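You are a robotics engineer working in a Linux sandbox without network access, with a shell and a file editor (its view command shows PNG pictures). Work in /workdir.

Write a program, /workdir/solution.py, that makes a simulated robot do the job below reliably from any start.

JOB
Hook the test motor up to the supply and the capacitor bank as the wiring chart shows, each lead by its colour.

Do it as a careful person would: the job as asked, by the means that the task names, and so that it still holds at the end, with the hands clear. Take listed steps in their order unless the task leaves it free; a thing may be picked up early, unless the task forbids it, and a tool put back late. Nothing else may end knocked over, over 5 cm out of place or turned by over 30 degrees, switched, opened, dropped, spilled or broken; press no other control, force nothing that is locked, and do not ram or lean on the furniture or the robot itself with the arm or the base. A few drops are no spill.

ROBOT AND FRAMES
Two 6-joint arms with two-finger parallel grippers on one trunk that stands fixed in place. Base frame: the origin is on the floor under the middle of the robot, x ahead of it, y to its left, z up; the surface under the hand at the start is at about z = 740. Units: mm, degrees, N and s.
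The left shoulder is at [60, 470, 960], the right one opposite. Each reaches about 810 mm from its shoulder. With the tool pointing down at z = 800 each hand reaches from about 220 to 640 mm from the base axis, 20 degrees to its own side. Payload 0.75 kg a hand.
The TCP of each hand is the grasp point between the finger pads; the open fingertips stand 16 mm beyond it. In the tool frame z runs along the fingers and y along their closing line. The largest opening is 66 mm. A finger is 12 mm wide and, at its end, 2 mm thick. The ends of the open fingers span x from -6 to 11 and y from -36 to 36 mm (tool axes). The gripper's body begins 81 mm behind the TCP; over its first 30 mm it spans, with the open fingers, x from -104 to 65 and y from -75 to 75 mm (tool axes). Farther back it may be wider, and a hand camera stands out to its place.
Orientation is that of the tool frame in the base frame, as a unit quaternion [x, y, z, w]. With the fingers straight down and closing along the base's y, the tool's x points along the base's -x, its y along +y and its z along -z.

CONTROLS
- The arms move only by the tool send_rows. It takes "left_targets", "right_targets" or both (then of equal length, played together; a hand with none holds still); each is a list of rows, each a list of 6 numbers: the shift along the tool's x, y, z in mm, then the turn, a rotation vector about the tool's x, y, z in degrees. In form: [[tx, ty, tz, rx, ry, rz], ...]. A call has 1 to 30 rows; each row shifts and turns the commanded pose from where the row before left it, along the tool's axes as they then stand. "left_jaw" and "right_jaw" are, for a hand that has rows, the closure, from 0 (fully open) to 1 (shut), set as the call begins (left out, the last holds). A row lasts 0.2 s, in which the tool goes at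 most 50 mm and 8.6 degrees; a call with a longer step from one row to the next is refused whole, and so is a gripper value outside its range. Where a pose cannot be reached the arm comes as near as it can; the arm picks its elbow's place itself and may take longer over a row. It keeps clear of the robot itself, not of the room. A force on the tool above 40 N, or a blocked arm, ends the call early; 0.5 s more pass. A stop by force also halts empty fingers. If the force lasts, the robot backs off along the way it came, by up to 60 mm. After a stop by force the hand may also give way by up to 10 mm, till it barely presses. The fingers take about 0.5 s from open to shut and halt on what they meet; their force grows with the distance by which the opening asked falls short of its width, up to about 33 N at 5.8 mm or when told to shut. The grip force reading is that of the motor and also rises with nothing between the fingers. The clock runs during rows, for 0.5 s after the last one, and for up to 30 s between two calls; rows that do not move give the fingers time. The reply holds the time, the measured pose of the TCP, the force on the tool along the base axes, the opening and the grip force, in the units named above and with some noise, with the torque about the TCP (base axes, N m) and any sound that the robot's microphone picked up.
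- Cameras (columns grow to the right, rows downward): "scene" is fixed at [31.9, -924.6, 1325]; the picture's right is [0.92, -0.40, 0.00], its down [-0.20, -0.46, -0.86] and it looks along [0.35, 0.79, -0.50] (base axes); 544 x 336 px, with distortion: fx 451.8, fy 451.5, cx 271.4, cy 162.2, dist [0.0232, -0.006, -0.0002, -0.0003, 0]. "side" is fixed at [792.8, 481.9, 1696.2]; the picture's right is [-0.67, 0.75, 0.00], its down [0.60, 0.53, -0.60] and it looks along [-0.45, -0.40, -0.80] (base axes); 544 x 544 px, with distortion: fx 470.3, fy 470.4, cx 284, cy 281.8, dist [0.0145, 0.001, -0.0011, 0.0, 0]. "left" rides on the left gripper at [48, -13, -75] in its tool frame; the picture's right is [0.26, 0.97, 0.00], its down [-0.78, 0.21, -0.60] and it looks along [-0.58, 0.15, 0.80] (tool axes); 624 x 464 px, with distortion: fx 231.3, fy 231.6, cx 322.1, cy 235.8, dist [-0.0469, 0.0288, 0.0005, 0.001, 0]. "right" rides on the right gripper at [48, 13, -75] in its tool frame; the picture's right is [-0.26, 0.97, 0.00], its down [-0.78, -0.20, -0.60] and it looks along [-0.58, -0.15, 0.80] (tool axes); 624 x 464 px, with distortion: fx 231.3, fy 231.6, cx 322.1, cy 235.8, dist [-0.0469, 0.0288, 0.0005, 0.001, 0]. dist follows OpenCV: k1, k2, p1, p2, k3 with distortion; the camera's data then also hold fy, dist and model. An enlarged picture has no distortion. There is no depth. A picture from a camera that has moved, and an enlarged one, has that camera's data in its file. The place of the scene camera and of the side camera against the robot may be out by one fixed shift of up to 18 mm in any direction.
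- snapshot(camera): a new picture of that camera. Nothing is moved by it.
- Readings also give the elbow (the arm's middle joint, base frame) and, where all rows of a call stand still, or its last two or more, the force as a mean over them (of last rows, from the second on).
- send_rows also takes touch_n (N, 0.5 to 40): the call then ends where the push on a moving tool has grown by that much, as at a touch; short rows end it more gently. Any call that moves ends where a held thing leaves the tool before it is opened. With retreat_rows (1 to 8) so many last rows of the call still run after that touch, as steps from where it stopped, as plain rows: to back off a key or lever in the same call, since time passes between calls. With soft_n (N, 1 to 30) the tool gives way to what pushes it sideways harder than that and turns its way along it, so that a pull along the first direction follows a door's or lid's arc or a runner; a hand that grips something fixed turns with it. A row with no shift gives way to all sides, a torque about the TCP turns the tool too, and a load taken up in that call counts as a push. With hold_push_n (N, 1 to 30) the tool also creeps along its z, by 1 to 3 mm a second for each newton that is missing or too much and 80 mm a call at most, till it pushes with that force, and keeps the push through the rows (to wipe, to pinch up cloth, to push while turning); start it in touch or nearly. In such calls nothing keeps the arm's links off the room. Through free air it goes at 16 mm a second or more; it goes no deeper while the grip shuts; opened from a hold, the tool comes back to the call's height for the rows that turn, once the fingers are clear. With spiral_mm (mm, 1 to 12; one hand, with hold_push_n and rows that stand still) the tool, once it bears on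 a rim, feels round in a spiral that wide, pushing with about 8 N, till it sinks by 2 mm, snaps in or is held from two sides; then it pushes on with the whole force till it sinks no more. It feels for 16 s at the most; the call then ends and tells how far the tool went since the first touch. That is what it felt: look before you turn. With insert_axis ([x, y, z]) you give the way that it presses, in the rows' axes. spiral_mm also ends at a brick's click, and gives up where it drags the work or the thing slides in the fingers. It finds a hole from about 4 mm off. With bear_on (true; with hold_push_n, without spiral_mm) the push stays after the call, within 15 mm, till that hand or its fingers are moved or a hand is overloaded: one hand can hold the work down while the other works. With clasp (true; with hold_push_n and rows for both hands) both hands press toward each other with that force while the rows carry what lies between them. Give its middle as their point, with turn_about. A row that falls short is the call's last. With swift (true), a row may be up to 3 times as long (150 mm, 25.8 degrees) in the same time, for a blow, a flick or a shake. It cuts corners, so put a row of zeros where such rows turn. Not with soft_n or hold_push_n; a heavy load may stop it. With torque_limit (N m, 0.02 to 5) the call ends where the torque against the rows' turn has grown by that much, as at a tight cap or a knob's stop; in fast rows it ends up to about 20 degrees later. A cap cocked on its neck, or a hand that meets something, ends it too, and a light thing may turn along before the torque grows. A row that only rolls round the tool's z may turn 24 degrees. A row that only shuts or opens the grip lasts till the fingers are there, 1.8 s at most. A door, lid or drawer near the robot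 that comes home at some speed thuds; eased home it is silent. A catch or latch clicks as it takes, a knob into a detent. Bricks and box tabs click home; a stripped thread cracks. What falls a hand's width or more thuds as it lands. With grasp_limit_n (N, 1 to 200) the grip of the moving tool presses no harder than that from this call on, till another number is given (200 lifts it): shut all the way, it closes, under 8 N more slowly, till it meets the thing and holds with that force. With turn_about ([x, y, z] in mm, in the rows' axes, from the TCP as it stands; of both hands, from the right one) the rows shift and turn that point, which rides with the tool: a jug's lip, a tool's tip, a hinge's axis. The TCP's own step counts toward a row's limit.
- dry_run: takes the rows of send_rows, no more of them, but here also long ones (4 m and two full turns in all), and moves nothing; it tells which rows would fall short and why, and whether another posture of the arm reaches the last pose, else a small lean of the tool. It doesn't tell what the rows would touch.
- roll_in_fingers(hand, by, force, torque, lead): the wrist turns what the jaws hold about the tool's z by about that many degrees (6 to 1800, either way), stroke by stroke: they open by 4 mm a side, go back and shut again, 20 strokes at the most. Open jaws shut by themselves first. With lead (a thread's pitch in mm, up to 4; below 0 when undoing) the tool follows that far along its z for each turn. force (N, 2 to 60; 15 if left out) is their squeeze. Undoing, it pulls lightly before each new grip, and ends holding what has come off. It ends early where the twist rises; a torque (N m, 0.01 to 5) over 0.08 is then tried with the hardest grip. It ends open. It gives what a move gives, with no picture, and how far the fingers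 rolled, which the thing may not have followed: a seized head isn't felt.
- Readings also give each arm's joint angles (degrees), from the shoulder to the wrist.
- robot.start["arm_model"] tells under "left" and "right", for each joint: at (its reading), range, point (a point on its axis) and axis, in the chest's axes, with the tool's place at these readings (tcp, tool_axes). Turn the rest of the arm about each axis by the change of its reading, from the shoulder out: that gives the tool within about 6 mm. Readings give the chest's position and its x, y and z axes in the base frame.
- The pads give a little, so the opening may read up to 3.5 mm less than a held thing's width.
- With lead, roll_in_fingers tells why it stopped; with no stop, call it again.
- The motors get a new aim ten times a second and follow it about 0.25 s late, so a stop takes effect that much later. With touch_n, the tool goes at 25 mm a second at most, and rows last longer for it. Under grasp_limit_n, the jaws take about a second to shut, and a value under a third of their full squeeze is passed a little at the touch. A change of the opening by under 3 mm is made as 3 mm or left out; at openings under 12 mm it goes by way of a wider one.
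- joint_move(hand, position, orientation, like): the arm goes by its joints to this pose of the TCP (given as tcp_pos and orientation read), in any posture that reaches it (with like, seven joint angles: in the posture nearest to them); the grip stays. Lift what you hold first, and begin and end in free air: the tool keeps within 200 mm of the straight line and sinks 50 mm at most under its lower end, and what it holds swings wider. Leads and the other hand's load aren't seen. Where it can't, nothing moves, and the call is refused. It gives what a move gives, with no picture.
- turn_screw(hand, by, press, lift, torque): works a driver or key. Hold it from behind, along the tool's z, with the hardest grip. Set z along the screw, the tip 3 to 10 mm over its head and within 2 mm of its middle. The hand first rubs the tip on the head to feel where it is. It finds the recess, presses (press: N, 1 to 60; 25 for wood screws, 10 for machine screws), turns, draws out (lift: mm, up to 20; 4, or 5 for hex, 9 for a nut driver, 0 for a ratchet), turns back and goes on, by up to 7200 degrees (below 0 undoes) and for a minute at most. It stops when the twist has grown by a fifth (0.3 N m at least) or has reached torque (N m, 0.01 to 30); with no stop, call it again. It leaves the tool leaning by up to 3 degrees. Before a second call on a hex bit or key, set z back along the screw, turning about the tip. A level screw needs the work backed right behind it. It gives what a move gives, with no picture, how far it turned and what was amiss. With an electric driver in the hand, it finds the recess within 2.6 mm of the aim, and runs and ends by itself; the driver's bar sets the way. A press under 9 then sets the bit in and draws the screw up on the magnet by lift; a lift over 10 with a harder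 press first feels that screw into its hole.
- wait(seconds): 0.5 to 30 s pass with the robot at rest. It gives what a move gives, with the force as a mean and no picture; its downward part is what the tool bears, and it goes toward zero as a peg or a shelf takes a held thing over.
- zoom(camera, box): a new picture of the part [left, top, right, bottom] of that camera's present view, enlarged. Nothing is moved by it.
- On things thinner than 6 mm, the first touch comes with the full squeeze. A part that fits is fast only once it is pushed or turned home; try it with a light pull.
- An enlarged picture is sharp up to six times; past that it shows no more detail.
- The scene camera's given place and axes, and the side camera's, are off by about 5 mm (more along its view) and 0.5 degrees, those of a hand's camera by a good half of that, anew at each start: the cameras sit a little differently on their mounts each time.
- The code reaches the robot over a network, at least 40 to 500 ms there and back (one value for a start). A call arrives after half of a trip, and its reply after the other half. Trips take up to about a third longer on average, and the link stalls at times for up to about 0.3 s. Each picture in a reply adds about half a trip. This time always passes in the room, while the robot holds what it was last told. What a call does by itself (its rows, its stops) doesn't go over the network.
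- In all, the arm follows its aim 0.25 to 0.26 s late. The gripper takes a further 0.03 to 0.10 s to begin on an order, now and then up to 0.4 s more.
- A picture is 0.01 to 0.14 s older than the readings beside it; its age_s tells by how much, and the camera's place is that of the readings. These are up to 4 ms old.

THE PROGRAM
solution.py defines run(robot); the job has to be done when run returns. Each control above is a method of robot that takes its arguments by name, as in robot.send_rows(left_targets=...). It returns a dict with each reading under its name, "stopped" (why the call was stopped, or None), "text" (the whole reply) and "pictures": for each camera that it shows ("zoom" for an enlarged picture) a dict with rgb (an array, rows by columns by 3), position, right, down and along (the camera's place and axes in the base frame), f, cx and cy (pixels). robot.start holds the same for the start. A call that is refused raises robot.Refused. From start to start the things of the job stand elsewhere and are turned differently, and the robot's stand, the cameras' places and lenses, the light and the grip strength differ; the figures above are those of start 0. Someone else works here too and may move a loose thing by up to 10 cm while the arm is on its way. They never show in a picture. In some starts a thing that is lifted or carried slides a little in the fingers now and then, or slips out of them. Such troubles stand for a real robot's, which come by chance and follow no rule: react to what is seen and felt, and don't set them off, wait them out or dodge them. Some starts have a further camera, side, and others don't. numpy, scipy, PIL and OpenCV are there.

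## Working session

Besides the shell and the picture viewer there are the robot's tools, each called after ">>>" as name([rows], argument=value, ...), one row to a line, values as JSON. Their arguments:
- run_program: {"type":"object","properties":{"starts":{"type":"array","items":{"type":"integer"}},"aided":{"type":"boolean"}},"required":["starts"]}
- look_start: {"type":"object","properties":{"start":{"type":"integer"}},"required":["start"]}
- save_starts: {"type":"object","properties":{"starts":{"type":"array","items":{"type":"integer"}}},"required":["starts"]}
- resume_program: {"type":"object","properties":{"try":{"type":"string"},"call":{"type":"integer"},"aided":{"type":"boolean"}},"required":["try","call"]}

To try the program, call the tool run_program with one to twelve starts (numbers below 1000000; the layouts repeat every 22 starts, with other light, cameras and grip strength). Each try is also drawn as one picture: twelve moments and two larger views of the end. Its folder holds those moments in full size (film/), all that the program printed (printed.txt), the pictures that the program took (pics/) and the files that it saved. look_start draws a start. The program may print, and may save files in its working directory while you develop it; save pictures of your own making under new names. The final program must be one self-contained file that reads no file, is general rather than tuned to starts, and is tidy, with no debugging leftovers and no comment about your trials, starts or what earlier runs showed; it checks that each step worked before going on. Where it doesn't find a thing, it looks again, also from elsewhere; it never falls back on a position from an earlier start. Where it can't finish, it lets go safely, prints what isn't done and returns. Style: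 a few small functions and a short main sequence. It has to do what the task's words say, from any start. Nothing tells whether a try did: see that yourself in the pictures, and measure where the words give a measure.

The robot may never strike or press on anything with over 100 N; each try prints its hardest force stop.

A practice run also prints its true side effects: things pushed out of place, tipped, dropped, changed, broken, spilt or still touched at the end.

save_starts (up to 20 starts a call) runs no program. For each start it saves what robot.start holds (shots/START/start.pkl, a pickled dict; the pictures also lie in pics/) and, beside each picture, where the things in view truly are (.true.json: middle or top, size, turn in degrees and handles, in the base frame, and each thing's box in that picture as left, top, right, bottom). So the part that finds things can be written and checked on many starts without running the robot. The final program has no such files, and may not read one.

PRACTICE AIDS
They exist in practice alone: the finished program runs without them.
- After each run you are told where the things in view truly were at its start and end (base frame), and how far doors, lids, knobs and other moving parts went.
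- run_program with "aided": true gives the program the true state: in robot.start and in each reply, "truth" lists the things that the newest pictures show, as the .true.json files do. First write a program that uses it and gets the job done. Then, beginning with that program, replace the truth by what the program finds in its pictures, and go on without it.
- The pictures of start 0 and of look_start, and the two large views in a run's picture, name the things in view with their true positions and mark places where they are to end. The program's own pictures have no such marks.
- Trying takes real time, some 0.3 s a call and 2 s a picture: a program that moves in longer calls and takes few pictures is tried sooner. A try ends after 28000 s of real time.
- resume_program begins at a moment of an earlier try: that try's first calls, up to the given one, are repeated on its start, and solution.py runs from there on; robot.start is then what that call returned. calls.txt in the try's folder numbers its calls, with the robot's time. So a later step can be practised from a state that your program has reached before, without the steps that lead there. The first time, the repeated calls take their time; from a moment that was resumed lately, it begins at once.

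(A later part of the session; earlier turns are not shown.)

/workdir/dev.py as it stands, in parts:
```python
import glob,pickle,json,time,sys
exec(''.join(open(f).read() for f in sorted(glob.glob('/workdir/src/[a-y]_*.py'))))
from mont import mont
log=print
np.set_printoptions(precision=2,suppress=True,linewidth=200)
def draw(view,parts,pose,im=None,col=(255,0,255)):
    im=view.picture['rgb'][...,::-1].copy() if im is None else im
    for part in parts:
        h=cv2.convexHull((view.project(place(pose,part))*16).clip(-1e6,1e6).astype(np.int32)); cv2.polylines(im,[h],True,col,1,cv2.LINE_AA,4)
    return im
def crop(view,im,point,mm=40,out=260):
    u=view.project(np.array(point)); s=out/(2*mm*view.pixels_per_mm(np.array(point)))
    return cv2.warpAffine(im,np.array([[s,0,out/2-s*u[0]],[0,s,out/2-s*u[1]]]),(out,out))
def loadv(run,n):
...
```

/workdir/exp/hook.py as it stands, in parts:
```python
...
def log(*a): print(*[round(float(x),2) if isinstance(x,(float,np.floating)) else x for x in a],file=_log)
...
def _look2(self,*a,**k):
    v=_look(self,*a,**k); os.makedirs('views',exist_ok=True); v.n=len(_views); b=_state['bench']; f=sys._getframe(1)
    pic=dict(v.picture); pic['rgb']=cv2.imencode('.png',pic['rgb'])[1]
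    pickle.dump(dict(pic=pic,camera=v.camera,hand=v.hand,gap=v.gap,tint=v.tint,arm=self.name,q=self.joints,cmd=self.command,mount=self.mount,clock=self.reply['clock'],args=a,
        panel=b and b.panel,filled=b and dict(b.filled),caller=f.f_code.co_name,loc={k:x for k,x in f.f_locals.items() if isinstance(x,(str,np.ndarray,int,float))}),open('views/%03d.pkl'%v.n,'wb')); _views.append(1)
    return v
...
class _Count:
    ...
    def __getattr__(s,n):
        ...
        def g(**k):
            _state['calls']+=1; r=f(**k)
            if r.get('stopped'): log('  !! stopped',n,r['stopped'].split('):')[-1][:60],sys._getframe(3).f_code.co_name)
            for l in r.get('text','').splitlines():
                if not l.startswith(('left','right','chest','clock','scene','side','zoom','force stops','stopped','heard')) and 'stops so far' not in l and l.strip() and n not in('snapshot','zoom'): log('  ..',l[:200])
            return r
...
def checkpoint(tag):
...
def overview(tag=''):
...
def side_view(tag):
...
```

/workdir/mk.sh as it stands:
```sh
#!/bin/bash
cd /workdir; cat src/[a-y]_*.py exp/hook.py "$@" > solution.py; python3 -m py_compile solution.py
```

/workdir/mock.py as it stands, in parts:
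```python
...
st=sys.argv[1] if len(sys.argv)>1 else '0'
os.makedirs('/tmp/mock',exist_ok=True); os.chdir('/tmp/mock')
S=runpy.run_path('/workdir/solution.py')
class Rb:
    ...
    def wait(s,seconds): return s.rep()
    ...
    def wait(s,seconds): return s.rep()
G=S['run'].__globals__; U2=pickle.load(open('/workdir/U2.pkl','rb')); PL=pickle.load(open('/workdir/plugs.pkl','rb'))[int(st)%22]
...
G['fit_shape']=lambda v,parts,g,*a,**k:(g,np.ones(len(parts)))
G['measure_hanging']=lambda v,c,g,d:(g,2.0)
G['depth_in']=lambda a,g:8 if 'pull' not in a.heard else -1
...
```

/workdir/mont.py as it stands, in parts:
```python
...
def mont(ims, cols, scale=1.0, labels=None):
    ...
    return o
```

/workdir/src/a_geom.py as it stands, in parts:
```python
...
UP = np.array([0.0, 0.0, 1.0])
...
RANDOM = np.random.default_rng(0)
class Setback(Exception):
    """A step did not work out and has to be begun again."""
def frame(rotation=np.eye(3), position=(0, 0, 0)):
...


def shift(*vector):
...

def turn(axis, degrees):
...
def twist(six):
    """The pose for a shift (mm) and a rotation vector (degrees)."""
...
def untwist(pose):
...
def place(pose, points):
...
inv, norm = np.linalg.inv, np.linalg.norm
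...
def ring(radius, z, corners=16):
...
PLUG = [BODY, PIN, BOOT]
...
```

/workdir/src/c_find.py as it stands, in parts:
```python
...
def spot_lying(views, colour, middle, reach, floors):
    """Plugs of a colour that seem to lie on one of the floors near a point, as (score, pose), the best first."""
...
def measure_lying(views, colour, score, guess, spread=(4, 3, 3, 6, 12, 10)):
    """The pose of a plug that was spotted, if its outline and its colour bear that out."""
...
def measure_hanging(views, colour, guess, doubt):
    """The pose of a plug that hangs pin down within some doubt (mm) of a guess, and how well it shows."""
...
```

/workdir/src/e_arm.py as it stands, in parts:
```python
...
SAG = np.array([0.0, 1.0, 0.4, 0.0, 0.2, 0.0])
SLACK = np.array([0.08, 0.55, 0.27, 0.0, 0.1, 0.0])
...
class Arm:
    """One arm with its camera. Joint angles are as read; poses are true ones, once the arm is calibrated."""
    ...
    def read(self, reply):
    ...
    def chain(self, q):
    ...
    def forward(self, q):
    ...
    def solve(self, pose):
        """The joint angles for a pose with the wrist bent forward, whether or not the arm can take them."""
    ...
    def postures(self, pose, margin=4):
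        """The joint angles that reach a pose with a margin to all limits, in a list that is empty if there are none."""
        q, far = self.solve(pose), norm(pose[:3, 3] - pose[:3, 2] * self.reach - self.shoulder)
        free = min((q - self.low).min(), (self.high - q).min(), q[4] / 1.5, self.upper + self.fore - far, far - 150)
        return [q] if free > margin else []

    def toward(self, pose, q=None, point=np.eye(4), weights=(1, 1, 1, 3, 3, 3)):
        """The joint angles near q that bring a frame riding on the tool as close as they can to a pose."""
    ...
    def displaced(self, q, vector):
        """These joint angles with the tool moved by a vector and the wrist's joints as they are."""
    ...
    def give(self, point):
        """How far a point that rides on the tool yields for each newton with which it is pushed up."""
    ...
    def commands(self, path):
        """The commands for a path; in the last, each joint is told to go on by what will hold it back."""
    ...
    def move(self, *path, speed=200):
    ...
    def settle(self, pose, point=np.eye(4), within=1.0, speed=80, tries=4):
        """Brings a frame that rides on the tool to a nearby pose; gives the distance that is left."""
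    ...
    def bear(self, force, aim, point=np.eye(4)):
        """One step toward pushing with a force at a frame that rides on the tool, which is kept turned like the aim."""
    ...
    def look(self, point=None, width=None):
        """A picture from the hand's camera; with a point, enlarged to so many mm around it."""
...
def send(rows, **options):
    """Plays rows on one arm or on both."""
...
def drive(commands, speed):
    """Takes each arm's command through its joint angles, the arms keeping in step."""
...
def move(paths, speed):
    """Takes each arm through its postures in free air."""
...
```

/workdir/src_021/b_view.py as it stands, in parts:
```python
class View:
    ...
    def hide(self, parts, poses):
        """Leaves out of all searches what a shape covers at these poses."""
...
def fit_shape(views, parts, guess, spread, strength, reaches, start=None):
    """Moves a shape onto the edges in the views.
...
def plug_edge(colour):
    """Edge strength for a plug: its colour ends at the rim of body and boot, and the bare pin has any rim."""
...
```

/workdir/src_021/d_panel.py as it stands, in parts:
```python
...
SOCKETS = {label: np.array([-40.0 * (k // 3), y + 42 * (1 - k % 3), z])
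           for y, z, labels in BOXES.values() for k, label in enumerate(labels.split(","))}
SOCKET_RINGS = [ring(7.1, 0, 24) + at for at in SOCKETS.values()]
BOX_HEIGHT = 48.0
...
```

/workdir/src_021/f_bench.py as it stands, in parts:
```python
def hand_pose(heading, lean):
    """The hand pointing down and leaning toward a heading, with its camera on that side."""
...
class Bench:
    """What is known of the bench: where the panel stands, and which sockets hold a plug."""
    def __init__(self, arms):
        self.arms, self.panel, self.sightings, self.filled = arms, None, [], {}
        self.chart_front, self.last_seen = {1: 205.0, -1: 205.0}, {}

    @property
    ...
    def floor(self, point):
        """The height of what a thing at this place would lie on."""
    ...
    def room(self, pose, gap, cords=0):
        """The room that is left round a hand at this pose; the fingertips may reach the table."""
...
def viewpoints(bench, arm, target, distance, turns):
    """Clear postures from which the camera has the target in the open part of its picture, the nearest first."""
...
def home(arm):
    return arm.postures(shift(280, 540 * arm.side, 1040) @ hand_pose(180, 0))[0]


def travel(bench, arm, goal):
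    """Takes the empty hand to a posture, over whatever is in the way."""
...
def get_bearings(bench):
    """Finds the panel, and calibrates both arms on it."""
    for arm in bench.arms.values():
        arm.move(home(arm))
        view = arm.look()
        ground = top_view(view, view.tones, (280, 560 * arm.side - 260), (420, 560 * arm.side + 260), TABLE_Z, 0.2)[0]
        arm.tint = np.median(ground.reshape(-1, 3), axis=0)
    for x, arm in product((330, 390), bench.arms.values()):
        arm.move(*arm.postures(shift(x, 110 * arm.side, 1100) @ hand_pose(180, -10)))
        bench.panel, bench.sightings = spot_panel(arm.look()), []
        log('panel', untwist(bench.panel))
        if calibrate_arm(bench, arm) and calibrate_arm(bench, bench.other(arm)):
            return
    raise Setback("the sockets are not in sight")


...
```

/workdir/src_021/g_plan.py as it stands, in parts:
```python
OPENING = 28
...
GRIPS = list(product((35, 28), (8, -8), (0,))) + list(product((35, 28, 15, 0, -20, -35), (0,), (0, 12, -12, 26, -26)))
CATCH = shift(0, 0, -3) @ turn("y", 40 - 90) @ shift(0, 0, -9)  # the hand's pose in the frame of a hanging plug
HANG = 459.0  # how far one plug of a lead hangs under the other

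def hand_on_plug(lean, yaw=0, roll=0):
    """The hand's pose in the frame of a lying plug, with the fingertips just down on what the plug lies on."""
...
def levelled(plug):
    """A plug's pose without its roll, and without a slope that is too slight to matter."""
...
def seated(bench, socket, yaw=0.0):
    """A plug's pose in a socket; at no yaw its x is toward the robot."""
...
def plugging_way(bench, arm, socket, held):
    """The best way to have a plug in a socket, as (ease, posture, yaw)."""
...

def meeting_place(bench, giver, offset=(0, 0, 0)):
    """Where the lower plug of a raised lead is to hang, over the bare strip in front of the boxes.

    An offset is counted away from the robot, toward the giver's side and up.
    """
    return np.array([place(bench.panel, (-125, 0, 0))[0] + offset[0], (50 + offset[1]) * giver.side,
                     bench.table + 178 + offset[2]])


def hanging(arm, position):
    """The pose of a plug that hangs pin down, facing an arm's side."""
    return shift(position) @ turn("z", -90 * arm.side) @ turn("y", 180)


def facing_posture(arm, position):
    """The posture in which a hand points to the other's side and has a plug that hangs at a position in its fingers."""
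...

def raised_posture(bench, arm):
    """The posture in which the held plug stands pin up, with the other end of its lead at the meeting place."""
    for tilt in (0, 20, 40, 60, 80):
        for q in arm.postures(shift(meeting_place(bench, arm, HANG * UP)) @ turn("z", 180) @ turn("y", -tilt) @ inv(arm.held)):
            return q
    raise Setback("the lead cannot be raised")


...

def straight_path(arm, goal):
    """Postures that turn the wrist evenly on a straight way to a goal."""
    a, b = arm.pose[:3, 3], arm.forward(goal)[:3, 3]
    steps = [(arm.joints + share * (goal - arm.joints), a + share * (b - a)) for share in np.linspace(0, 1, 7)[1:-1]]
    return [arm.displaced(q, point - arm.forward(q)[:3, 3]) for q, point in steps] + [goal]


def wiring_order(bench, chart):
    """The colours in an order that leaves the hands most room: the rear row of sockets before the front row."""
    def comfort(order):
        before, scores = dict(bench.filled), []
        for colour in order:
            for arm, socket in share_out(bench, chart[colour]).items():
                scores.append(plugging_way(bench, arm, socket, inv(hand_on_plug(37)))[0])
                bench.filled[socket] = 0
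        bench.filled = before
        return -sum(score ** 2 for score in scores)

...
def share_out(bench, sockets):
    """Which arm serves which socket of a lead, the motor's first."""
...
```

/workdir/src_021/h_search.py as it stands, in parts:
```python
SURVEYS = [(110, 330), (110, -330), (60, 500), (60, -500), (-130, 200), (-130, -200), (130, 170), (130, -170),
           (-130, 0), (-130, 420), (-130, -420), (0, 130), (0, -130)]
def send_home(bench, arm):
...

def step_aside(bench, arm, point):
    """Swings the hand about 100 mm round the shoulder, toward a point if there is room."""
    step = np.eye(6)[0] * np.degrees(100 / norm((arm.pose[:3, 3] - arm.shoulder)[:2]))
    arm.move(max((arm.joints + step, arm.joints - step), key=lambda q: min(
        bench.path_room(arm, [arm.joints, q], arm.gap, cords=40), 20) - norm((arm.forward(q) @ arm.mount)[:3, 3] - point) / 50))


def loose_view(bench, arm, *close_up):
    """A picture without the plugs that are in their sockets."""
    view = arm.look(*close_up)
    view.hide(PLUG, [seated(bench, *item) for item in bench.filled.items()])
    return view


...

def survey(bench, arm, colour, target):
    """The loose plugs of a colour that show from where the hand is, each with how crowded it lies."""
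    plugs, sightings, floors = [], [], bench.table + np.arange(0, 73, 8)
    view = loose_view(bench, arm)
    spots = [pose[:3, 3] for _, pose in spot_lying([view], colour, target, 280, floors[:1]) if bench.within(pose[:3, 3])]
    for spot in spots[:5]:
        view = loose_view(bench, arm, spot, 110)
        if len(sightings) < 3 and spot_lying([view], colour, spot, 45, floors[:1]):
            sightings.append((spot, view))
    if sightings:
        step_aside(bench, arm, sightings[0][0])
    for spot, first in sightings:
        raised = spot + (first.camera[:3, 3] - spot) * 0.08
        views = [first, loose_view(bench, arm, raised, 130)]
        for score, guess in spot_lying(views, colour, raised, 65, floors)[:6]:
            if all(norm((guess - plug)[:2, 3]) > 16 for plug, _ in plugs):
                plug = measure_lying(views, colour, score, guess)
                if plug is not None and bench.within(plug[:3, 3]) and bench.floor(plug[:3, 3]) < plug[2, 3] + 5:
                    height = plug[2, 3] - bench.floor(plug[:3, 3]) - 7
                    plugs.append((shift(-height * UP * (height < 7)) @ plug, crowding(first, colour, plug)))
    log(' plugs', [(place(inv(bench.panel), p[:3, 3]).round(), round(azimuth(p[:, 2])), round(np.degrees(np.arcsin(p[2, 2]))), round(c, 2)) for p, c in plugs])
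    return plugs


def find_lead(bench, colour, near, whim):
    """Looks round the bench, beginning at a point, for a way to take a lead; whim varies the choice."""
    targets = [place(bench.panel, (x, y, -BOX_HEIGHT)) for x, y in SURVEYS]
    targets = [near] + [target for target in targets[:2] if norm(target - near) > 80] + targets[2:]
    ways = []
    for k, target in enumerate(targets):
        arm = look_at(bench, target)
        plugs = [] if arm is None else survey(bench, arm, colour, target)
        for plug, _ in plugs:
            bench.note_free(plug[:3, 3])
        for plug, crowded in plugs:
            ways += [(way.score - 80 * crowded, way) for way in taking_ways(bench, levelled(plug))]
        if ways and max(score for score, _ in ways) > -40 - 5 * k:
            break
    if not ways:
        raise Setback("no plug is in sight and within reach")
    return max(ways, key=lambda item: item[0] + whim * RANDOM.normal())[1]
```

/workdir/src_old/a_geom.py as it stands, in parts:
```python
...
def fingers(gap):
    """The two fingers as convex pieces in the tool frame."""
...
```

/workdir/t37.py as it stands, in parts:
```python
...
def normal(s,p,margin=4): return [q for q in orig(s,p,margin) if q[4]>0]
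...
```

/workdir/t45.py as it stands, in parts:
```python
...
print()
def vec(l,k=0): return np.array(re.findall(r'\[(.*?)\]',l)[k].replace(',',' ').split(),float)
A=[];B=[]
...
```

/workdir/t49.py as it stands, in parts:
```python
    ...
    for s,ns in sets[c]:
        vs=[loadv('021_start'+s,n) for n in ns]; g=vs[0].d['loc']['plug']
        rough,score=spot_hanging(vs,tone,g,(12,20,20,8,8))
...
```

```bash
cd /workdir && python3 - <<'E'
def sub(f,a,b):
    s=open(f).read(); assert s.count(a)==1,(f,a,s.count(a)); open(f,'w').write(s.replace(a,b))
sub('src/e_arm.py','''2, 0).T
''','''2, 0).T
        self.high[2] = 159  # folded further, the forearm would meet the upper arm
''')
sub('src/e_arm.py',"self.upper + self.fore - far, far - 150)","self.upper + self.fore - far)")
# --- plan
f='src/g_plan.py'
sub(f,'''CATCH = shift(0, 0, -3) @ turn("y", 40 - 90) @ shift(0, 0, -9)''','''CATCH = shift(0, 0, -3.5) @ turn("y", 38 - 90) @ shift(0, 0, -6)''')
sub(f,"HANG = 459.0  # how far one plug of a lead hangs under the other","LONGEST = 460.0  # how far one plug of a long lead hangs under the other")
s=open(f).read()
i,j=s.index('def meeting_place('),s.index('def hanging(')
s=s[:i]+'''def meeting_place(bench, giver, lead):
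    """Where the lower plug of a raised lead is to hang: over the bare strip in front of the boxes, and anew after a setback."""
    y, z = [(50, 180), (20, 200), (80, 175), (0, 180), (60, 215)][lead.setbacks % 5]
    return np.array([place(bench.panel, (-120, 0, 0))[0], y * giver.side, bench.table + z])


def leeway(arm, lead, ahead, aside, up):
    """A step from one plug of a lead toward an arm's side, shortened for a short lead."""
    return np.array([ahead, aside * arm.side, up]) * min((lead.hang - 130) / 350, 1)


'''+s[j:]
i,j=s.index('def raised_posture('),s.index('def straight_path(')
s=s[:i]+'''def raised_posture(bench, arm, lead):
    """The posture in which the held plug stands pin up, with the other end of its lead at the meeting place."""
    top = shift(meeting_place(bench, arm, lead) + (-18, 0, lead.hang)) @ turn("z", 180)
    for tilt in (0, 20, 40, 60, 80):
        for q in arm.postures(top @ turn("y", -tilt) @ inv(arm.held)):
            return q
    raise Setback("the lead cannot be raised")


def upright(arm, q, position):
    """The posture with the fingers about straight down at a position and the hand rolled as in another posture."""
    down = arm.solve(shift(position) @ hand_pose(180, 0))
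    down[2] = min(down[2], arm.high[2] - 4)
    down[3:] = 0, np.clip(180 - down[1] - down[2], 15, 120), np.clip(q[3] + q[5], -170, 170)
    return arm.displaced(down, position - arm.forward(down)[:3, 3])


'''+s[j:]
s=s.replace("socket, inv(hand_on_plug(37)))[0])","socket, inv(CATCH))[0])")
open(f,'w').write(s)
# --- search
f='src/h_search.py'
s=open(f).read()
i,j=s.index('def step_aside('),s.index('def loose_view(')
s=s[:i]+'''def look_across(bench, arm, spot, first):
    """A close picture of a spot along another line than in a first one, in a list that is empty if there is none."""
    for q in viewpoints(bench, arm, spot, 280, product(range(0, 360, 20), (5, 20, 35))):
        a, b = spot - first.camera[:3, 3], spot - (arm.forward(q) @ arm.mount)[:3, 3]
        if a @ b < 0.94 * norm(a) * norm(b):
            travel(bench, arm, q)
            return [loose_view(bench, arm, spot, 130)]
    return []


'''+s[j:]
i,j=s.index('    if sightings:\n'),s.index('        for score, guess in spot_lying(views')
s=s[:i]+'''    for spot, first in sightings:
        if any(norm(spot[:2] - plug[:2, 3]) < 16 for plug, _ in plugs):
            continue
        raised = spot + (first.camera[:3, 3] - spot) * 0.08
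        views = [first, *look_across(bench, arm, raised, first)]
'''+s[j:]
s=s.replace("spot_lying(views, colour, raised, 65, floors)[:6]","spot_lying(views, colour, raised, 65, floors[:9 * len(views) - 8])[:6]")
s=s.replace('''    for spot in spots[:5]:
''','''    for spot in sorted(spots, key=lambda spot: bench.floor(spot) > bench.table)[:6]:
''')
s=s.replace('''def find_lead(bench, colour, near, whim):
    """Looks round the bench, beginning at a point, for a way to take a lead; whim varies the choice."""
    targets = [place(bench.panel, (x, y, -BOX_HEIGHT)) for x, y in SURVEYS]
    targets = [near] + [target for target in targets[:2] if norm(target - near) > 80] + targets[2:]
''','''def find_lead(bench, lead):
    """Looks round the bench, first where the lead was last, for a way to take it; setbacks vary the choice."""
    targets = [place(bench.panel, (x, y, -BOX_HEIGHT)) for x, y in SURVEYS]
    near = targets[int(SOCKETS[CHART[lead.colour][0]][1] < 0)] if lead.last_seen is None else lead.last_seen
    targets = [near] + [target for target in targets[:2] if norm(target - near) > 80] + targets[2:]
''')
s=s.replace("survey(bench, arm, colour, target)\n        for plug, _","survey(bench, arm, lead.colour, target)\n        for plug, _")
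s=s.replace("item[0] + whim * RANDOM.normal())[1]","item[0] + 3 * min(lead.setbacks, 4) * RANDOM.normal())[1]")
open(f,'w').write(s)
sub('src/f_bench.py','''        self.arms, self.panel, self.sightings, self.filled = arms, None, [], {}
        self.chart_front, self.last_seen = {1: 205.0, -1: 205.0}, {}
''','''        self.arms, self.panel, self.sightings, self.chart_front = arms, None, [], {1: 205.0, -1: 205.0}
        self.filled, self.unsure = {}, set()  # the yaw of the plug in each socket, and where it may not be home
''')
sub('src/f_bench.py',"    return arm.postures(shift(280, 540 * arm.side, 1040) @ hand_pose(180, 0))[0]","    return arm.solve(shift(280, 540 * arm.side, 1040) @ hand_pose(180, 0))")
sub('src/f_bench.py',"arm.move(*arm.postures(shift(x, 110 * arm.side, 1100) @ hand_pose(180, -10)))","arm.move(arm.solve(shift(x, 110 * arm.side, 1100) @ hand_pose(180, -10)))")
E
cat > src/i_act.py <<'E'


def touch_down(arm, pose):
    """Lowers the hand to a pose, and on till the fingertips rest lightly on what is under them."""
    for depth in (1.5, 4, 6):
        goal = arm.toward(shift(-depth * UP) @ pose)
        drive({arm: arm.commands([goal])}, speed=30)
        if arm.pose[2, 3] > pose[2, 3] - depth + 1.5:
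            break
    log('  down', untwist(inv(pose) @ arm.pose), (arm.pose - pose)[2, 3], arm.force)
    drive({arm: [arm.joints - SAG + np.sign(goal - arm.joints) * SLACK]}, speed=30)


def close_on(arm, grip):
    """Shuts the fingers; tells whether they have a plug by two of its faces, and nothing else."""
    arm.grip(0)
    log('  gap', arm.gap)
    if not 10.5 < arm.gap < 13.5:
        return False
    arm.held = arm.meant = inv(grip)
    return True


def fit_held(view, colour, meant):
    """The pose of a plug that may have slid or tipped between the fingers, and how well it shows."""
    edge, fits = plug_edge("bluish" if colour == "blue" else colour), []
    for tilt, (x, z) in product((0, 14, -14, 28, -28, 44), ((0, 0), (0, -5), (0, 5), (4, 0), (-4, 0))):
        guess = meant @ shift(0, 0, -3) @ turn("y", tilt) @ shift(0, 0, 3)
        pose, shares = fit_shape([view], PLUG, guess, (2.5, 1.5, 4, 1.5, 5, 1.5), edge, (3, 1.5, 0.8, 0.5, 0.3), guess @ shift(x, 0, z))
        fits.append((pose, shares @ (1, 0.6, 0.5) - 0.005 * abs(tilt)))
    return max(fits, key=lambda fit: fit[1])


def measure_held(arm, colour):
    """Sees where the plug is between the fingers, and whether it is still held firmly; tells whether it showed well."""
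    if not 10 < arm.gap < 14:
        arm.firm = False
        raise Setback(f"the plug has slipped, the fingers are {arm.gap} mm apart")
    view = arm.look(place(arm.pose @ arm.held, (0, 0, 4)), 64)
    if colour != "black":
        view.hidden[:] = 0
    pose, quality = fit_held(view, colour, view.hand @ arm.meant)
    x, _, z, _, tilt, _ = untwist(inv(view.hand @ arm.meant) @ pose)
    log('  held', view.n, untwist(inv(view.hand @ arm.meant) @ pose), quality, arm.gap)
    if quality < 0.7:
        return False
    arm.held, arm.firm = inv(view.hand) @ pose, arm.firm and x > -7 and abs(z) < 8 and abs(tilt) < 22
    return True


def let_go(arm, gap=25):
    """Opens the fingers a little and draws them back along their length."""
    arm.grip(gap)
    arm.move(*(arm.toward(arm.pose @ shift(0, 0, -way)) for way in (20, 45, 70, 95)), speed=80)


def hover(hand, height):
    """A hand's pose raised within the plane between its fingers."""
    way = UP - hand[2, 1] * hand[:3, 1]
    return shift(height * way / way[2]) @ hand


def pick(bench, colour, way):
    """Takes a lying plug, looking again on the way down, and lifts it a little."""
    arm, plug, grip = way.arm, way.plug, hand_on_plug(*way.grip)
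    send_home(bench, bench.other(arm))
    arm.grip(OPENING)
    travel(bench, arm, arm.toward(hover(plug @ grip, 40), way.posture))
    arm.settle(hover(plug @ grip, 40), within=3, tries=1)
    for width, height in ((90, 14), (64, 6)):
        views = [loose_view(bench, arm, plug[:3, 3], width)]
        spots = spot_lying(views, colour, plug[:3, 3], 40, [plug[2, 3] - 6.5])
        spots = [s for s in spots if norm((s[1] - plug)[:3, 3]) < 12 and s[1][:3, 2] @ plug[:3, 2] > 0.7]
        score, middle = (spots[0][0], spots[0][1][:3, 3]) if spots else (0.7, plug[:3, 3])
        seen = measure_lying(views, colour, score, frame(plug[:3, :3], middle), (1.5, 3, 3, 6, 4, 8))
        log('  hover', views[0].n, None if seen is None else untwist(inv(way.plug) @ seen))
        if seen is None:
            raise Setback("the plug is not where it was")
        plug = levelled(seen)
        arm.settle(hover(plug @ grip, height), within=height / 4)
    touch_down(arm, plug @ grip)
    for _ in range(2):
        if close_on(arm, hand_on_plug(way.grip[0])):
            arm.move(arm.displaced(arm.joints, 45 * UP), speed=80)
            arm.firm = way.grip[0] >= 28
            if arm.firm and not measure_held(arm, colour):
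                arm.firm = False
            return
        arm.grip(OPENING)
        arm.move(arm.displaced(arm.joints, 4.5 * UP), speed=30)
    raise Setback("the fingers did not close on the plug alone")


def roll_over(arm, position, posture):
    """Rolls the hand as it is to be in a posture, with the fingers down so that the cord stays clear of the gripper."""
    arm.move(*straight_path(arm, upright(arm, arm.joints, position)), upright(arm, posture, position), speed=150)
    side_view('rolled')


def lift_clear(bench, arm, lead):
    """Lifts a lead by its plug till it hangs free, circling once so that it sheds any lead that lay on it."""
    top = raised_posture(bench, arm, lead)
    spot = np.array([max(arm.pose[0, 3] - 50, 260), arm.pose[1, 3], bench.table + lead.hang + 65])
    roll_over(arm, spot - 230 * UP, top)
    circle = [arm.displaced(top, spot + point - arm.forward(top)[:3, 3]) for point in [0, *ring(60, 0, 8) * (-1, 1, 1), 0]]
    arm.move(*straight_path(arm, circle[0]), speed=130)
    side_view('lifted')
    arm.move(*circle[1:], arm.displaced(circle[0], 110 * UP), speed=200)
    side_view('circled')


# Where the hand stands (back, away from the robot, up), how much it looks at, and how far the plug may then be off.
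CATCH_VIEWS = [((112, 38, 124), 230, None), ((112, -22, 124), 230, (25, 25, 35)), ((55, -15, 70), 130, (6, 4, 5)),
               ((32, 0, 38), 90, (3, 2, 2))]


def catch(arm, colour, position):
    """Takes a plug that hangs about at a position, looking at it on the way in."""
    plug, views = hanging(arm, position), []
    for (back, ahead, up), width, doubt in CATCH_VIEWS:
        arm.move(arm.toward(plug @ shift(back, ahead * arm.side, -up) @ CATCH), speed=100)
        views.append(arm.look(plug[:3, 3], width))
        if doubt:
            seen, quality = measure_hanging(views[-3:], colour, plug, doubt)
            if quality < 1.1:
                raise Setback("the hanging plug is not in sight")
            plug = hanging(arm, seen[:3, 3])
    turned = untwist(inv(plug) @ seen)[3:]
    plug = plug @ twist((0, 0, 0, *(turned - turned.clip(-4, 4)).clip(-18, 18)))
    arm.move(arm.toward(plug @ shift(14, 0, -12) @ CATCH), speed=80)
    arm.settle(plug @ CATCH, within=1.2, speed=50, tries=3)
    log('  catch', untwist(inv(plug @ CATCH) @ arm.pose), arm.joints)
    if not close_on(arm, CATCH):
        let_go(arm, 36)
        raise Setback("the fingers did not close on the hanging plug")
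    arm.firm = True


def change_places(bench, lead, giver, taker):
    """Raises the plug that one hand holds while the other brings its plug down under it and lets it hang."""
    meeting = meeting_place(bench, giver, lead)
    middle = meeting + (0, -80 * giver.side, 30)
    move({giver: straight_path(giver, giver.displaced(giver.joints, middle - giver.pose[:3, 3])),
          taker: straight_path(taker, facing_posture(taker, middle + leeway(taker, lead, 30, 260, 40)))}, 150)
    top = raised_posture(bench, giver, lead)
    roll_over(giver, middle + leeway(giver, lead, 20, 10, 200), top)
    move({giver: straight_path(giver, top), taker: straight_path(taker, facing_posture(taker, meeting + 35 * UP))}, 120)
    side_view('changed')
    let_go(taker, 36)


def hand_over(bench, lead, giver):
    """Raises a lead by the plug that one hand holds, has the other take the lower plug afresh, and comes down again."""
    taker, meeting = bench.other(giver), meeting_place(bench, giver, lead)
    if taker.held is not None:
        change_places(bench, lead, giver, taker)
    else:
        if giver.pose[2, 3] < meeting[2] + lead.hang - 120:
            send_home(bench, taker)
            lift_clear(bench, giver, lead)
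        giver.move(*straight_path(giver, raised_posture(bench, giver, lead)), speed=150)
        taker.grip(36)
    travel(bench, taker, facing_posture(taker, meeting + (38, 112 * taker.side, 144)))
    giver.read(giver.robot.wait(seconds=3))
    if giver.gap < 2:
        raise Setback("the lead has slipped out of the fingers")
    catch(taker, lead.colour, meeting + 20 * UP * (lead.hang == LONGEST))
    caught = (taker.pose @ taker.held)[:3, 3]
    lead.hang = (giver.pose @ giver.held)[2, 3] - caught[2]
    log('  hang', lead.hang, caught - meeting)
    aside = giver.solve(shift(caught + leeway(giver, lead, 110, 250, 70)) @ hand_pose(180, -45))
    roll_over(giver, caught + leeway(giver, lead, 60, 200, 220), aside)
    giver.move(*straight_path(giver, aside), speed=150)
    side_view('aside')
    for arm in (taker, giver):
        if arm.firm:
            measure_held(arm, lead.colour)


def can_plug(bench, arm, socket):
    return arm.firm and plugging_way(bench, arm, socket, arm.held)[0] > -35


def waiting_posture(bench, arm, lead, other_socket):
    """Where a hand keeps its plug while the other works at its socket: aside and behind, with the cord slack."""
    spot = place(bench.panel, SOCKETS[other_socket] + 125 * UP) + leeway(arm, lead, 45, 285, 0)
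    return arm.displaced(arm.joints, spot - arm.pose[:3, 3])


def carry_over(bench, arm, lead, socket):
    """Brings a held plug over its socket, so that the slack of its cord falls to the rear; gives its yaw."""
    other = bench.other(arm)
    score, q, yaw = plugging_way(bench, arm, socket, arm.held)
    log('  carry', socket, arm.joints, q, yaw, score)
    if other.held is None:
        hand = arm.forward(q)
        behind = shift(hand[:3, 3] + (45, 0, 110)) @ turn("y", 25) @ frame(hand[:3, :3])
        arm.move(*straight_path(arm, arm.toward(behind, q)), arm.displaced(q, 65 * UP), speed=120)
    else:
        move({arm: straight_path(arm, arm.displaced(q, 100 * UP)),
              other: straight_path(other, waiting_posture(bench, other, lead, socket))}, 150)
    side_view('carried')
    return yaw


def sight_socket(bench, arm, socket, yaw):
    """A plug's pose in a socket as the hand's camera has it from close by."""
    view = loose_view(bench, arm)
    if arm.held is not None:
        view.hide(PLUG, [view.hand @ arm.held])
    panel, shares = fit_shape([view], SOCKET_RINGS, bench.panel, (2, 2, 2, 0.7, 0.7, 0.7), dark_edge, (2.5, 1.5, 0.7))
    goal = panel @ inv(bench.panel) @ seated(bench, socket, yaw)
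    log('  aim', view.n, (goal - seated(bench, socket, yaw))[:3, 3], untwist(inv(bench.panel) @ panel)[3:], (shares > 0.6).sum(), shares[list(SOCKETS).index(socket)])
    return goal


def aim_at(bench, arm, colour, socket, yaw, offset, sliding):
    """Brings the pin just over the mouth of its socket; gives the plug's pose when home.

    The pin stands off by offset (mm) toward the camera, and by what it will slide under a push of sliding (N).
    """
    goal, seen = seated(bench, socket, yaw), False
    for height in (24, 9):
        arm.settle(goal @ shift(0, 0, 14 - height), arm.held @ shift(0, 0, 28), within=height / 5, tries=3)
        seen |= measure_held(arm, colour)
        if not arm.firm:
            break
        goal = sight_socket(bench, arm, socket, yaw)
    if not (seen and arm.firm):
        arm.firm = False
        raise Setback("the plug does not sit well between the fingers")
    tip = arm.held @ shift(0, 0, 28)
    upstream = shift(-sliding * arm.give(tip) * (1, 1, 0))
    log('  upstream', goal[:3, :3].T @ upstream[:3, 3])
    arm.settle(upstream @ goal @ shift(offset, 0, 11), tip, within=1.0, speed=30, tries=3)
    return goal


def pin_in(arm, goal):
    """Where the tip of the pin is from the mouth of its socket; it is 14 mm deep when the plug is home."""
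    return place(inv(goal) @ arm.pose @ arm.held, (0, 0, 28)) - (0, 0, 14)


def feel_in(arm, goal):
    """Feels round for the hole with the pin; tells whether it has sunk in where the hole is."""
    log('  over', pin_in(arm, goal), arm.reply['clock'])
    with suppress(Setback):
        send({arm: np.zeros((3, 6))}, hold_push_n=9, spiral_mm=7, insert_axis=(-arm.pose[2, :3]).tolist())
    x, y, depth = pin_in(arm, goal)
    log('  felt', pin_in(arm, goal), arm.force, arm.reply['clock'], arm.heard)
    return depth > 4.5 and np.hypot((x + 1.7) / 4, (y - 0.2) / 2.5) < 1


# The force (N) of each push, and how the hand is rocked about the pin for it (degrees about x and y).
PUSHES = [(14, 0, 0), (20, 0, 0), (25, 0, 0), (29, 0, 0), (32, 0, 0), (33, 0, 4), (33, 0, -4), (34, 2, 0), (34, -2, 0), (35.5, 0, 0)]


def press_home(arm, goal):
    """Feels the pin into the socket and pushes straight down till it snaps in; tells whether it did."""
    arm.heard, point, aim = "", arm.held @ shift(0, 0, 22), arm.pose @ arm.held
    for force, *rocking in PUSHES if feel_in(arm, goal) else []:
        if "snap" in arm.heard or norm(pin_in(arm, goal)[:2]) > 7:
            break
        arm.bear(-force * UP, aim @ twist((0, 0, 0, *rocking, 0)), point)
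        log('  press', force, pin_in(arm, goal), arm.force, arm.heard)
    for force in (8, 2, 0):
        if -force < arm.force @ -UP or force == 0:
            arm.bear(-force * UP, aim, point)
    log('  unload', pin_in(arm, goal), arm.force, arm.heard)
    return arm.heard.rfind("snap") > arm.heard.rfind("pop")


def draw_out(arm, goal):
    """Pulls the held plug straight up, ever harder, and lifts it; tells whether its pin has left the socket."""
    aim = arm.pose @ arm.held
    for force in (6, 12, 17, 21, 24, 27, 0, 20, 25, 30, 0):
        if pin_in(arm, goal)[2] < -2:
            break
        if force and pin_in(arm, goal)[2] > 3:
            arm.bear(force * UP, aim, arm.held)
        else:
            with suppress(Setback):
                arm.move(arm.displaced(arm.joints, 28 * UP), speed=50)
        log('  pull', force, pin_in(arm, goal), arm.force, arm.gap, arm.heard)
    return pin_in(arm, goal)[2] < -2 and arm.gap > 9


def plug_in(bench, arm, lead, socket):
    """Seats the plug that an arm holds, and takes the hand away."""
    yaw = carry_over(bench, arm, lead, socket)
    for offset, sliding in ((-1.4, 2.5), (-3.2, 1), (0.4, 3.5), (-1.4, 0)):  # the distance from the camera is least sure
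        goal = aim_at(bench, arm, lead.colour, socket, yaw, offset, sliding)
        home = press_home(arm, goal)
        if home or not draw_out(arm, goal):
            bench.filled[socket] = yaw
            bench.unsure |= set() if home else {socket}
            log(' seated', socket, home)
            let_go(arm)
            side_view('released')
            return send_home(bench, arm)
    arm.firm = False
    raise Setback("the plug does not go in")


def unplug(bench, arm, socket):
    """Draws a plug out of its socket again."""
    yaw = bench.filled[socket]
    arm.grip(26)
    hand = seated(bench, socket, yaw) @ CATCH
    travel(bench, arm, arm.toward(hand @ shift(0, 0, -60), arm.solve(hand)))
    goal = sight_socket(bench, arm, socket, yaw)
    for way in (22, 0):
        arm.settle(goal @ CATCH @ shift(0, 0, -way), within=1.5, speed=50, tries=3)
    bench.unsure.add(socket)
    arm.grip(0)
    log('  gap', arm.gap)
    arm.held = arm.meant = inv(CATCH)
    if arm.gap > 9 and not draw_out(arm, goal):
        let_go(arm)
        raise Setback("the plug does not come out")
    del bench.filled[socket]
    bench.unsure.remove(socket)
    arm.move(arm.displaced(arm.joints, 45 * UP), speed=80)
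    if arm.gap < 9:
        raise Setback("the plug is no longer in its socket")
    arm.firm = arm.gap < 13.5
E
cat > src/j_main.py <<'E'


CHART = {"red": ("230 V", "U1"), "blue": ("N", "U2"), "white": ("TEMP", "TH"), "black": ("COM", "Z1"),
         "green": ("EARTH", "PE"), "yellow": ("20 uF", "Z2")}


def recover(bench):
    """After a setback: backs low hands off, and notes which hand has lost its plug."""
    for arm in bench.arms.values():
        with suppress(Setback):
            if arm.pose[2, 3] < bench.table + 150:
                arm.move(arm.displaced(arm.joints, 30 * UP), speed=60)
        arm.read(arm.robot.wait(seconds=0.5))
        with suppress(Setback):
            if arm.gap < 2:
                arm.grip(OPENING)


def advance(bench, lead):
    """Takes the next step toward having both plugs of a lead in their sockets."""
    sockets = share_out(bench, CHART[lead.colour])
    waiting = [arm for arm, socket in sockets.items() if socket not in bench.filled]
    holding = [arm for arm in waiting if arm.held is not None]
    ready = [arm for arm in holding if can_plug(bench, arm, sockets[arm])]
    unsure = [arm for arm, socket in sockets.items() if socket in bench.unsure]
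    if ready == waiting and not unsure:
        plug_in(bench, ready[0], lead, sockets[ready[0]])
    elif len(waiting) < 2:
        arm = (unsure or [bench.other(waiting[0])])[0]
        for other in holding:
            other.move(*straight_path(other, waiting_posture(bench, other, lead, sockets[arm])), speed=120)
        if not holding:
            send_home(bench, bench.other(arm))
        unplug(bench, arm, sockets[arm])
    elif holding:
        hand_over(bench, lead, (ready or sorted(holding, key=lambda arm: arm.pose[2, 3]))[0])
    else:
        way = find_lead(bench, lead)
        log(' plan', way.score, way.arm.name, way.grip, way.posture)
        lead.last_seen = way.plug[:3, 3]
        pick(bench, lead.colour, way)


def missing(bench, colour):
    return [socket for socket in CHART[colour] if socket not in bench.filled or socket in bench.unsure]


def connect(bench, lead):
    """Gets both plugs of a lead into their sockets, or lays it down after too many setbacks."""
    limit = lead.setbacks + 8
    for _ in range(40):
        if not missing(bench, lead.colour) or lead.setbacks >= limit:
            break
        checkpoint(lead.colour)
        try:
            advance(bench, lead)
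        except Setback as setback:
            log(' setback', setback)
            overview('setback')
            lead.setbacks += 1
            recover(bench)
    overview(lead.colour)
    for arm in bench.arms.values():
        if arm.held is not None:
            with suppress(Setback):
                put_down(bench, arm, lead)


def put_down(bench, arm, lead):
    """Lays a held plug on the bench in front of the boxes."""
    middle = np.mean([SOCKETS[socket][1] for socket in CHART[lead.colour]])
    lead.last_seen = place(bench.panel, (-125, middle + 110 * arm.side, -BOX_HEIGHT))
    down = upright(arm, arm.joints, lead.last_seen + 35 * UP)
    try:
        arm.move(*straight_path(arm, arm.displaced(down, 130 * UP)), down, speed=100)
    finally:
        let_go(arm, 40)
    send_home(bench, arm)


def inspect(bench):
    """Looks the sockets over from either side, and takes note of any that has lost its plug."""
    for arm in bench.arms.values():
        send_home(bench, bench.other(arm))
        turns = [(heading * arm.side, lean) for heading in (-150, -120, 180) for lean in (5, 15, 25)]
        for q in viewpoints(bench, arm, place(bench.panel, (-20, 60 * arm.side, 0)), 290, turns)[:1]:
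            travel(bench, arm, q)
            view = arm.look(place(bench.panel, (-20, 70 * arm.side, 0)), 260)
            _, shares = fit_shape([view], SOCKET_RINGS, bench.panel, (2, 2, 2, 0.7, 0.7, 0.7), dark_edge, (2.5, 1.5, 0.7))
            log('  inspect', view.n, {s: round(share, 1) for s, share in zip(SOCKETS, shares)})
            for socket, share in zip(SOCKETS, shares):
                if share > 0.85:
                    bench.filled.pop(socket, None)
                    bench.unsure.discard(socket)
        send_home(bench, arm)


def run(robot):
    bench = Bench({name: Arm(robot, name) for name in ("left", "right")})
    try:
        get_bearings(bench)
        log(untwist(bench.panel), *[a.errors for a in bench.arms.values()])
        leads = [SimpleNamespace(colour=colour, hang=LONGEST, setbacks=0, last_seen=None) for colour in wiring_order(bench, CHART)]
        bench.leads = leads; log([lead.colour for lead in leads])
        wire(bench, leads)
    except Setback as setback:
        print("Stopped:", setback)
    for colour in CHART:
        for socket in missing(bench, colour):
            print(f"Not done: the {colour} lead is not plugged into {socket}.")


def wire(bench, leads):
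    for _ in range(3):
        for lead in leads:
            if missing(bench, lead.colour):
                connect(bench, lead)
        with suppress(Setback):
            inspect(bench)
        if not any(missing(bench, lead.colour) for lead in leads):
            break
E
python3 - <<'E'
import os; os.chdir('/workdir')
s=open('exp/hook.py').read()
s=s.replace("panel=b and b.panel,","truth=_state.get('truth'),held=self.held,meant=self.meant,panel=b and b.panel,")
s=s.replace("            if r.get('stopped'):","            if 'truth' in r: _state['truth']=r['truth']\n            if r.get('stopped'):")
open('exp/hook.py','w').write(s)
E
./mk.sh; grep -n "arm.force\|self.force" src/*.py | grep -v log
```

```text
src/e_arm.py:35:        self.force = np.array(reply.get(name + "_mean force", reply[name + "_wrist_force"]))
src/e_arm.py:164:        torque = np.degrees(slope[:3].T @ pose[:3, :3].T @ (force + self.force)) / 1000
src/i_act.py:267:        if -force < arm.force @ -UP or force == 0:
```

```bash
cd /workdir && python3 - <<'E'
def sub(f,a,b):
    s=open(f).read(); assert s.count(a)==1,(f,a,s.count(a)); open(f,'w').write(s.replace(a,b))
sub('src/i_act.py',"        if -force < arm.force @ -UP or force == 0:\n","        if arm.force[2] > force:\n")
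sub('src/i_act.py',"meeting + 20 * UP * (lead.hang == LONGEST))","meeting + 15 * UP)")
sub('src/i_act.py',"112 * taker.side, 144)","112 * taker.side, 139)")
s=open('mock.py').read()
s=s[:s.index("G['measure_hanging']")]+'''HANG=float(sys.argv[2]) if len(sys.argv)>2 else 459
FAIL=float(sys.argv[3]) if len(sys.argv)>3 else 0
rng=np.random.default_rng(int(st)); shift,place,inv,norm=G['shift'],G['place'],G['inv'],G['norm']
def mh(v,c,g,d):
    b=G['_state']['bench']; top=max((a for a in b.arms.values() if a.held is not None),key=lambda a:a.pose[2,3]); p=g.copy(); p[:3,3]=(top.pose@top.held)[:3,3]+(18,0,-HANG); return p,2.0
G['measure_hanging']=mh
G['fit_held']=lambda v,c,m:(m,2.0)
_b=G['Arm'].bear
def bear(s,f,*a): r=_b(s,f*0.02,*a); s.heard='snap'*int(rng.random()>FAIL) if s.heard=='' and f[2]<-10 else s.heard; s.heard+=' '; return r
G['Arm'].bear=bear
G['feel_in']=lambda a,g:True
def draw_out(a,g): a.move(a.displaced(a.joints,28*G['UP'])); return True
G['draw_out']=draw_out
G['inspect']=lambda b:None
worst={}
def note(k,v):
    f=sys._getframe(); names=[]
    while f: names.append(f.f_code.co_name); f=f.f_back
    who=[n for n in names if n in('roll_over','change_places','carry_over','hand_over','catch','unplug','plug_in','lift_clear','pick','advance','put_down','survey','find_lead')]
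    key=(k,'/'.join(who[:2])); worst[key]=min(worst.get(key,1e9),v)
def watch(rb):
    b=G['_state']['bench']
    if b is None or b.panel is None or not hasattr(b,'leads'): return
    f=sys._getframe(); lead=None
    while f and lead is None: lead=f.f_locals.get('lead'); f=f.f_back
    P={n:a.chain(a.command+S['SAG']) for n,a in rb.arms.items()}
    H=[place(P[n],G['hand_points'](a.gap)) for n,a in rb.arms.items()]
    note('hands',norm(H[0][:,None]-H[1][None],axis=2).min())
    for n,a in rb.arms.items(): note('room',b.room(P[n],a.gap)); note('elbow',161-(a.command+S['SAG'])[2])
    if lead is None: return
    ends=[P[n]@a.held for n,a in b.arms.items() if a.held is not None]+[G['seated'](b,s) for s in G['CHART'][lead.colour] if s in b.filled]
    if len(ends)==2:
        e=[place(p,(0,0,-24)) for p in ends]; d=e[1]-e[0]; L=norm(d)
        bend=sum(8*(t-np.sin(t)) for t in (np.arccos(np.clip(-ends[0][:3,2]@d/L,-1,1)),np.arccos(np.clip(ends[1][:3,2]@d/L,-1,1))))
        note('slack',HANG-48-L-bend)
_sr=Rb.send_rows
def sr(s,**k):
    n=max(len(k.get(h+'_targets',[])) for h in s.arms)
    for i in range(0,n,2):
        r=_sr(s,**{a:(v[i:i+2] if a.endswith('targets') else v) for a,v in k.items()}); s.n-=1; watch(s)
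    s.n+=1; return r
Rb.send_rows=sr
r=Rb(); S['run'](r); print('mock done',st,r.n,'; '.join(f'{k[0]} {k[1]} {v:.0f}' for k,v in sorted(worst.items()) if v<{'hands':50,'room':0,'slack':30,'elbow':2}[k[0]]))
'''
s=s.replace("os.makedirs('/tmp/mock',exist_ok=True); os.chdir('/tmp/mock')","os.makedirs('/tmp/mock'+st,exist_ok=True); os.chdir('/tmp/mock'+st)")
open('mock.py','w').write(s)
E
./mk.sh; (time python3 mock.py 0 380 0.5) 2>&1 | tail -8 & python3 mock.py 4 459 0 2>&1 | tail -8; wait
```

```text
mock done 4 444 room plug_in/advance -1; slack change_places/hand_over 21; slack roll_over/hand_over 24
Not done: the white lead is not plugged into TH.
Not done: the yellow lead is not plugged into 20 uF.
Not done: the yellow lead is not plugged into Z2.
mock done 0 3268 hands carry_over/plug_in 35; hands catch/hand_over 34; hands change_places/hand_over 23; hands plug_in/advance 18; hands put_down 35; room plug_in/advance -1; room put_down -13; slack change_places/hand_over 21; slack roll_over/hand_over 15

real	3m1.438s
user	2m57.540s
sys	0m3.379s
```

```bash
cd /workdir && cat > t50.py <<'E'
from dev import *
import re
log=lambda *a:None
OLD=shift(0, 0, -3) @ turn("y", 40 - 90) @ shift(0, 0, -9)
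ims=[]
for st in sys.argv[1:]:
    run='021_start'+st; out=[]
    for l in open(f'runs/{run}/log.txt'):
        if l.startswith('  held'):
            n=int(l.split()[1]); old=np.array(re.findall(r'\[(.*?)\]',l)[0].split(),float)
            v=loadv(run,n); c=v.d['loc']['colour']
            if n%2: continue
            if c!='black': v.hidden[:]=0
            m=v.hand@inv(OLD); p,q=fit_held(v,c,m); u=untwist(inv(m)@p)
            out.append(f'{n}{c[0]}:{u[0]:.0f},{u[2]:.0f},{u[4]:.0f}({old[4]:.0f}) q{q:.1f}')
            if abs(u[4])>12 or q<1 or abs(u[0])>5 or abs(u[2])>7:
                im=draw(v,PLUG,p); cv2.putText(im,f'{st}:{n} {u[4]:.0f} {q:.1f}',(125,25),0,0.9,(0,255,0),2); ims.append(cv2.resize(im[:,120:504],(170,206),interpolation=cv2.INTER_AREA))
    print(st,' '.join(out))
cv2.imwrite('v/a.png',mont(ims[:32],8))
E
time python3 t50.py 26 28 33 66 & python3 mock.py 9 380 0.1 2>&1 | tail -3; wait
```

```text
26 50b:-0,0,4(0) q1.4 64b:-4,-1,3(-3) q1.1 68b:-2,0,-20(-2) q1.1 70b:-0,-1,0(0) q1.1 72b:-2,-1,-12(-0) q1.2 74b:-3,-1,-11(-1) q1.1 88w:-5,1,2(-1) q1.0 92w:-11,1,4(-1) q1.3 94w:-6,-1,0(-3) q0.7 124y:-3,-1,0(0) q1.0 126y:-3,-1,1(1) q1.1 128y:-6,-4,-36(-5) q0.6 130y:3,1,-1(1) q0.6 146y:-2,1,7(7) q1.0 148y:-1,1,-16(5) q1.2 150y:-3,-3,1(2) q1.1 152y:-3,-3,1(1) q1.1 166g:2,-2,30(9) q1.1 168g:3,-2,27(15) q1.0 170g:-1,-4,1(-1) q0.5 172g:3,-4,1(6) q0.5 180g:4,-6,-5(-5) q0.9 182g:1,-5,-4(-5) q0.8 184g:0,-5,-1(-4) q0.9 186g:1,-6,-2(-11) q0.9 188g:2,-7,3(-4) q0.8 190g:2,-7,3(-8) q1.0
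28 28r:-3,0,6(1) q1.3 32r:-1,-0,-0(-0) q1.3 34r:-1,-0,-1(-1) q1.3 36r:-3,0,6(1) q1.4 38r:-3,0,6(2) q1.4 126b:-1,1,4(0) q1.7 132b:-2,1,2(2) q1.5 134b:-3,1,2(2) q1.5 136b:-2,-0,-4(-4) q1.6 138b:-3,1,-14(-4) q1.5 140b:-2,1,5(0) q1.6 142b:-2,1,5(-0) q1.7 152w:-1,3,5(0) q1.6 156w:-1,3,10(3) q1.0 158w:1,2,3(-0) q0.9 160w:-1,1,-2(-2) q1.2 162w:-0,1,-3(-3) q1.4 186y:-2,0,6(-1) q1.2 190y:-0,1,-15(-0) q1.4 192y:-0,0,-1(-1) q1.4 194y:-4,0,2(1) q1.3 196y:-3,0,3(-0) q1.2
33 46b:-4,0,5(0) q1.2 50b:-1,-4,0(0) q1.1 52b:0,-4,-11(-2) q1.2 54b:-5,-0,2(-0) q1.3 56b:-2,0,-24(0) q1.2 186b:-3,-2,10(-2) q1.6 190b:3,-0,1(2) q1.7 192b:2,0,0(0) q1.7 194b:1,1,2(2) q1.7 196b:1,1,-11(1) q1.7 198b:-4,-3,13(1) q1.4 200b:-2,-3,8(-2) q1.4 228w:-3,1,6(-2) q1.5 232w:-2,0,11(-0) q1.0 234w:-2,0,7(1) q1.0 236w:-4,0,5(5) q0.9 238w:-1,2,-0(3) q1.0 240w:2,-3,-10(-10) q1.3 242w:2,-4,-11(-10) q1.4 244w:2,-5,4(0) q1.5 246w:2,-5,-0(0) q1.2 248w:1,-5,3(2) q1.4 250w:2,-5,-6(-1) q1.2 252w:2,-5,4(4) q1.3 254w:3,-5,-0(-1) q1.2 274g:5,-4,40(2) q1.0 276g:4,-4,35(-0) q0.9 278g:-0,-5,3(4) q0.6 280g:1,-5,56(-1) q0.8 282g:-1,-4,52(-1) q0.7 284g:-2,-3,-35(-3) q0.6 286g:-0,-4,54(2) q0.8 288g:-1,-4,51(-0) q0.6 318y:-3,1,6(2) q1.3 322y:0,1,-9(0) q1.3 324y:1,0,-0(-0) q1.1 326y:-4,0,8(3) q1.2 328y:-4,0,9(3) q1.3
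66 26r:0,3,6(1) q1.2 30r:2,1,1(1) q1.2 32r:2,1,-11(-2) q1.2 34r:-1,3,3(0) q1.3 36r:-0,3,6(2) q1.3 132w:-3,-0,4(1) q1.1 134w:-3,-1,2(2) q1.1 136w:-3,1,-11(-1) q0.9 138w:-4,-1,-2(-2) q0.8 140w:-1,0,-11(-2) q1.4 142w:1,1,-9(-4) q1.4
Not done: the yellow lead is not plugged into 20 uF.
Not done: the yellow lead is not plugged into Z2.
mock done 9 1008 hands carry_over/plug_in 37; hands catch/hand_over 34; hands change_places/hand_over 26; hands plug_in/advance 25; room pick/advance -11; room plug_in/advance -1; slack change_places/hand_over 19; slack roll_over/hand_over 17
real	0m48.779s
user	0m47.615s
sys	0m0.250s
```

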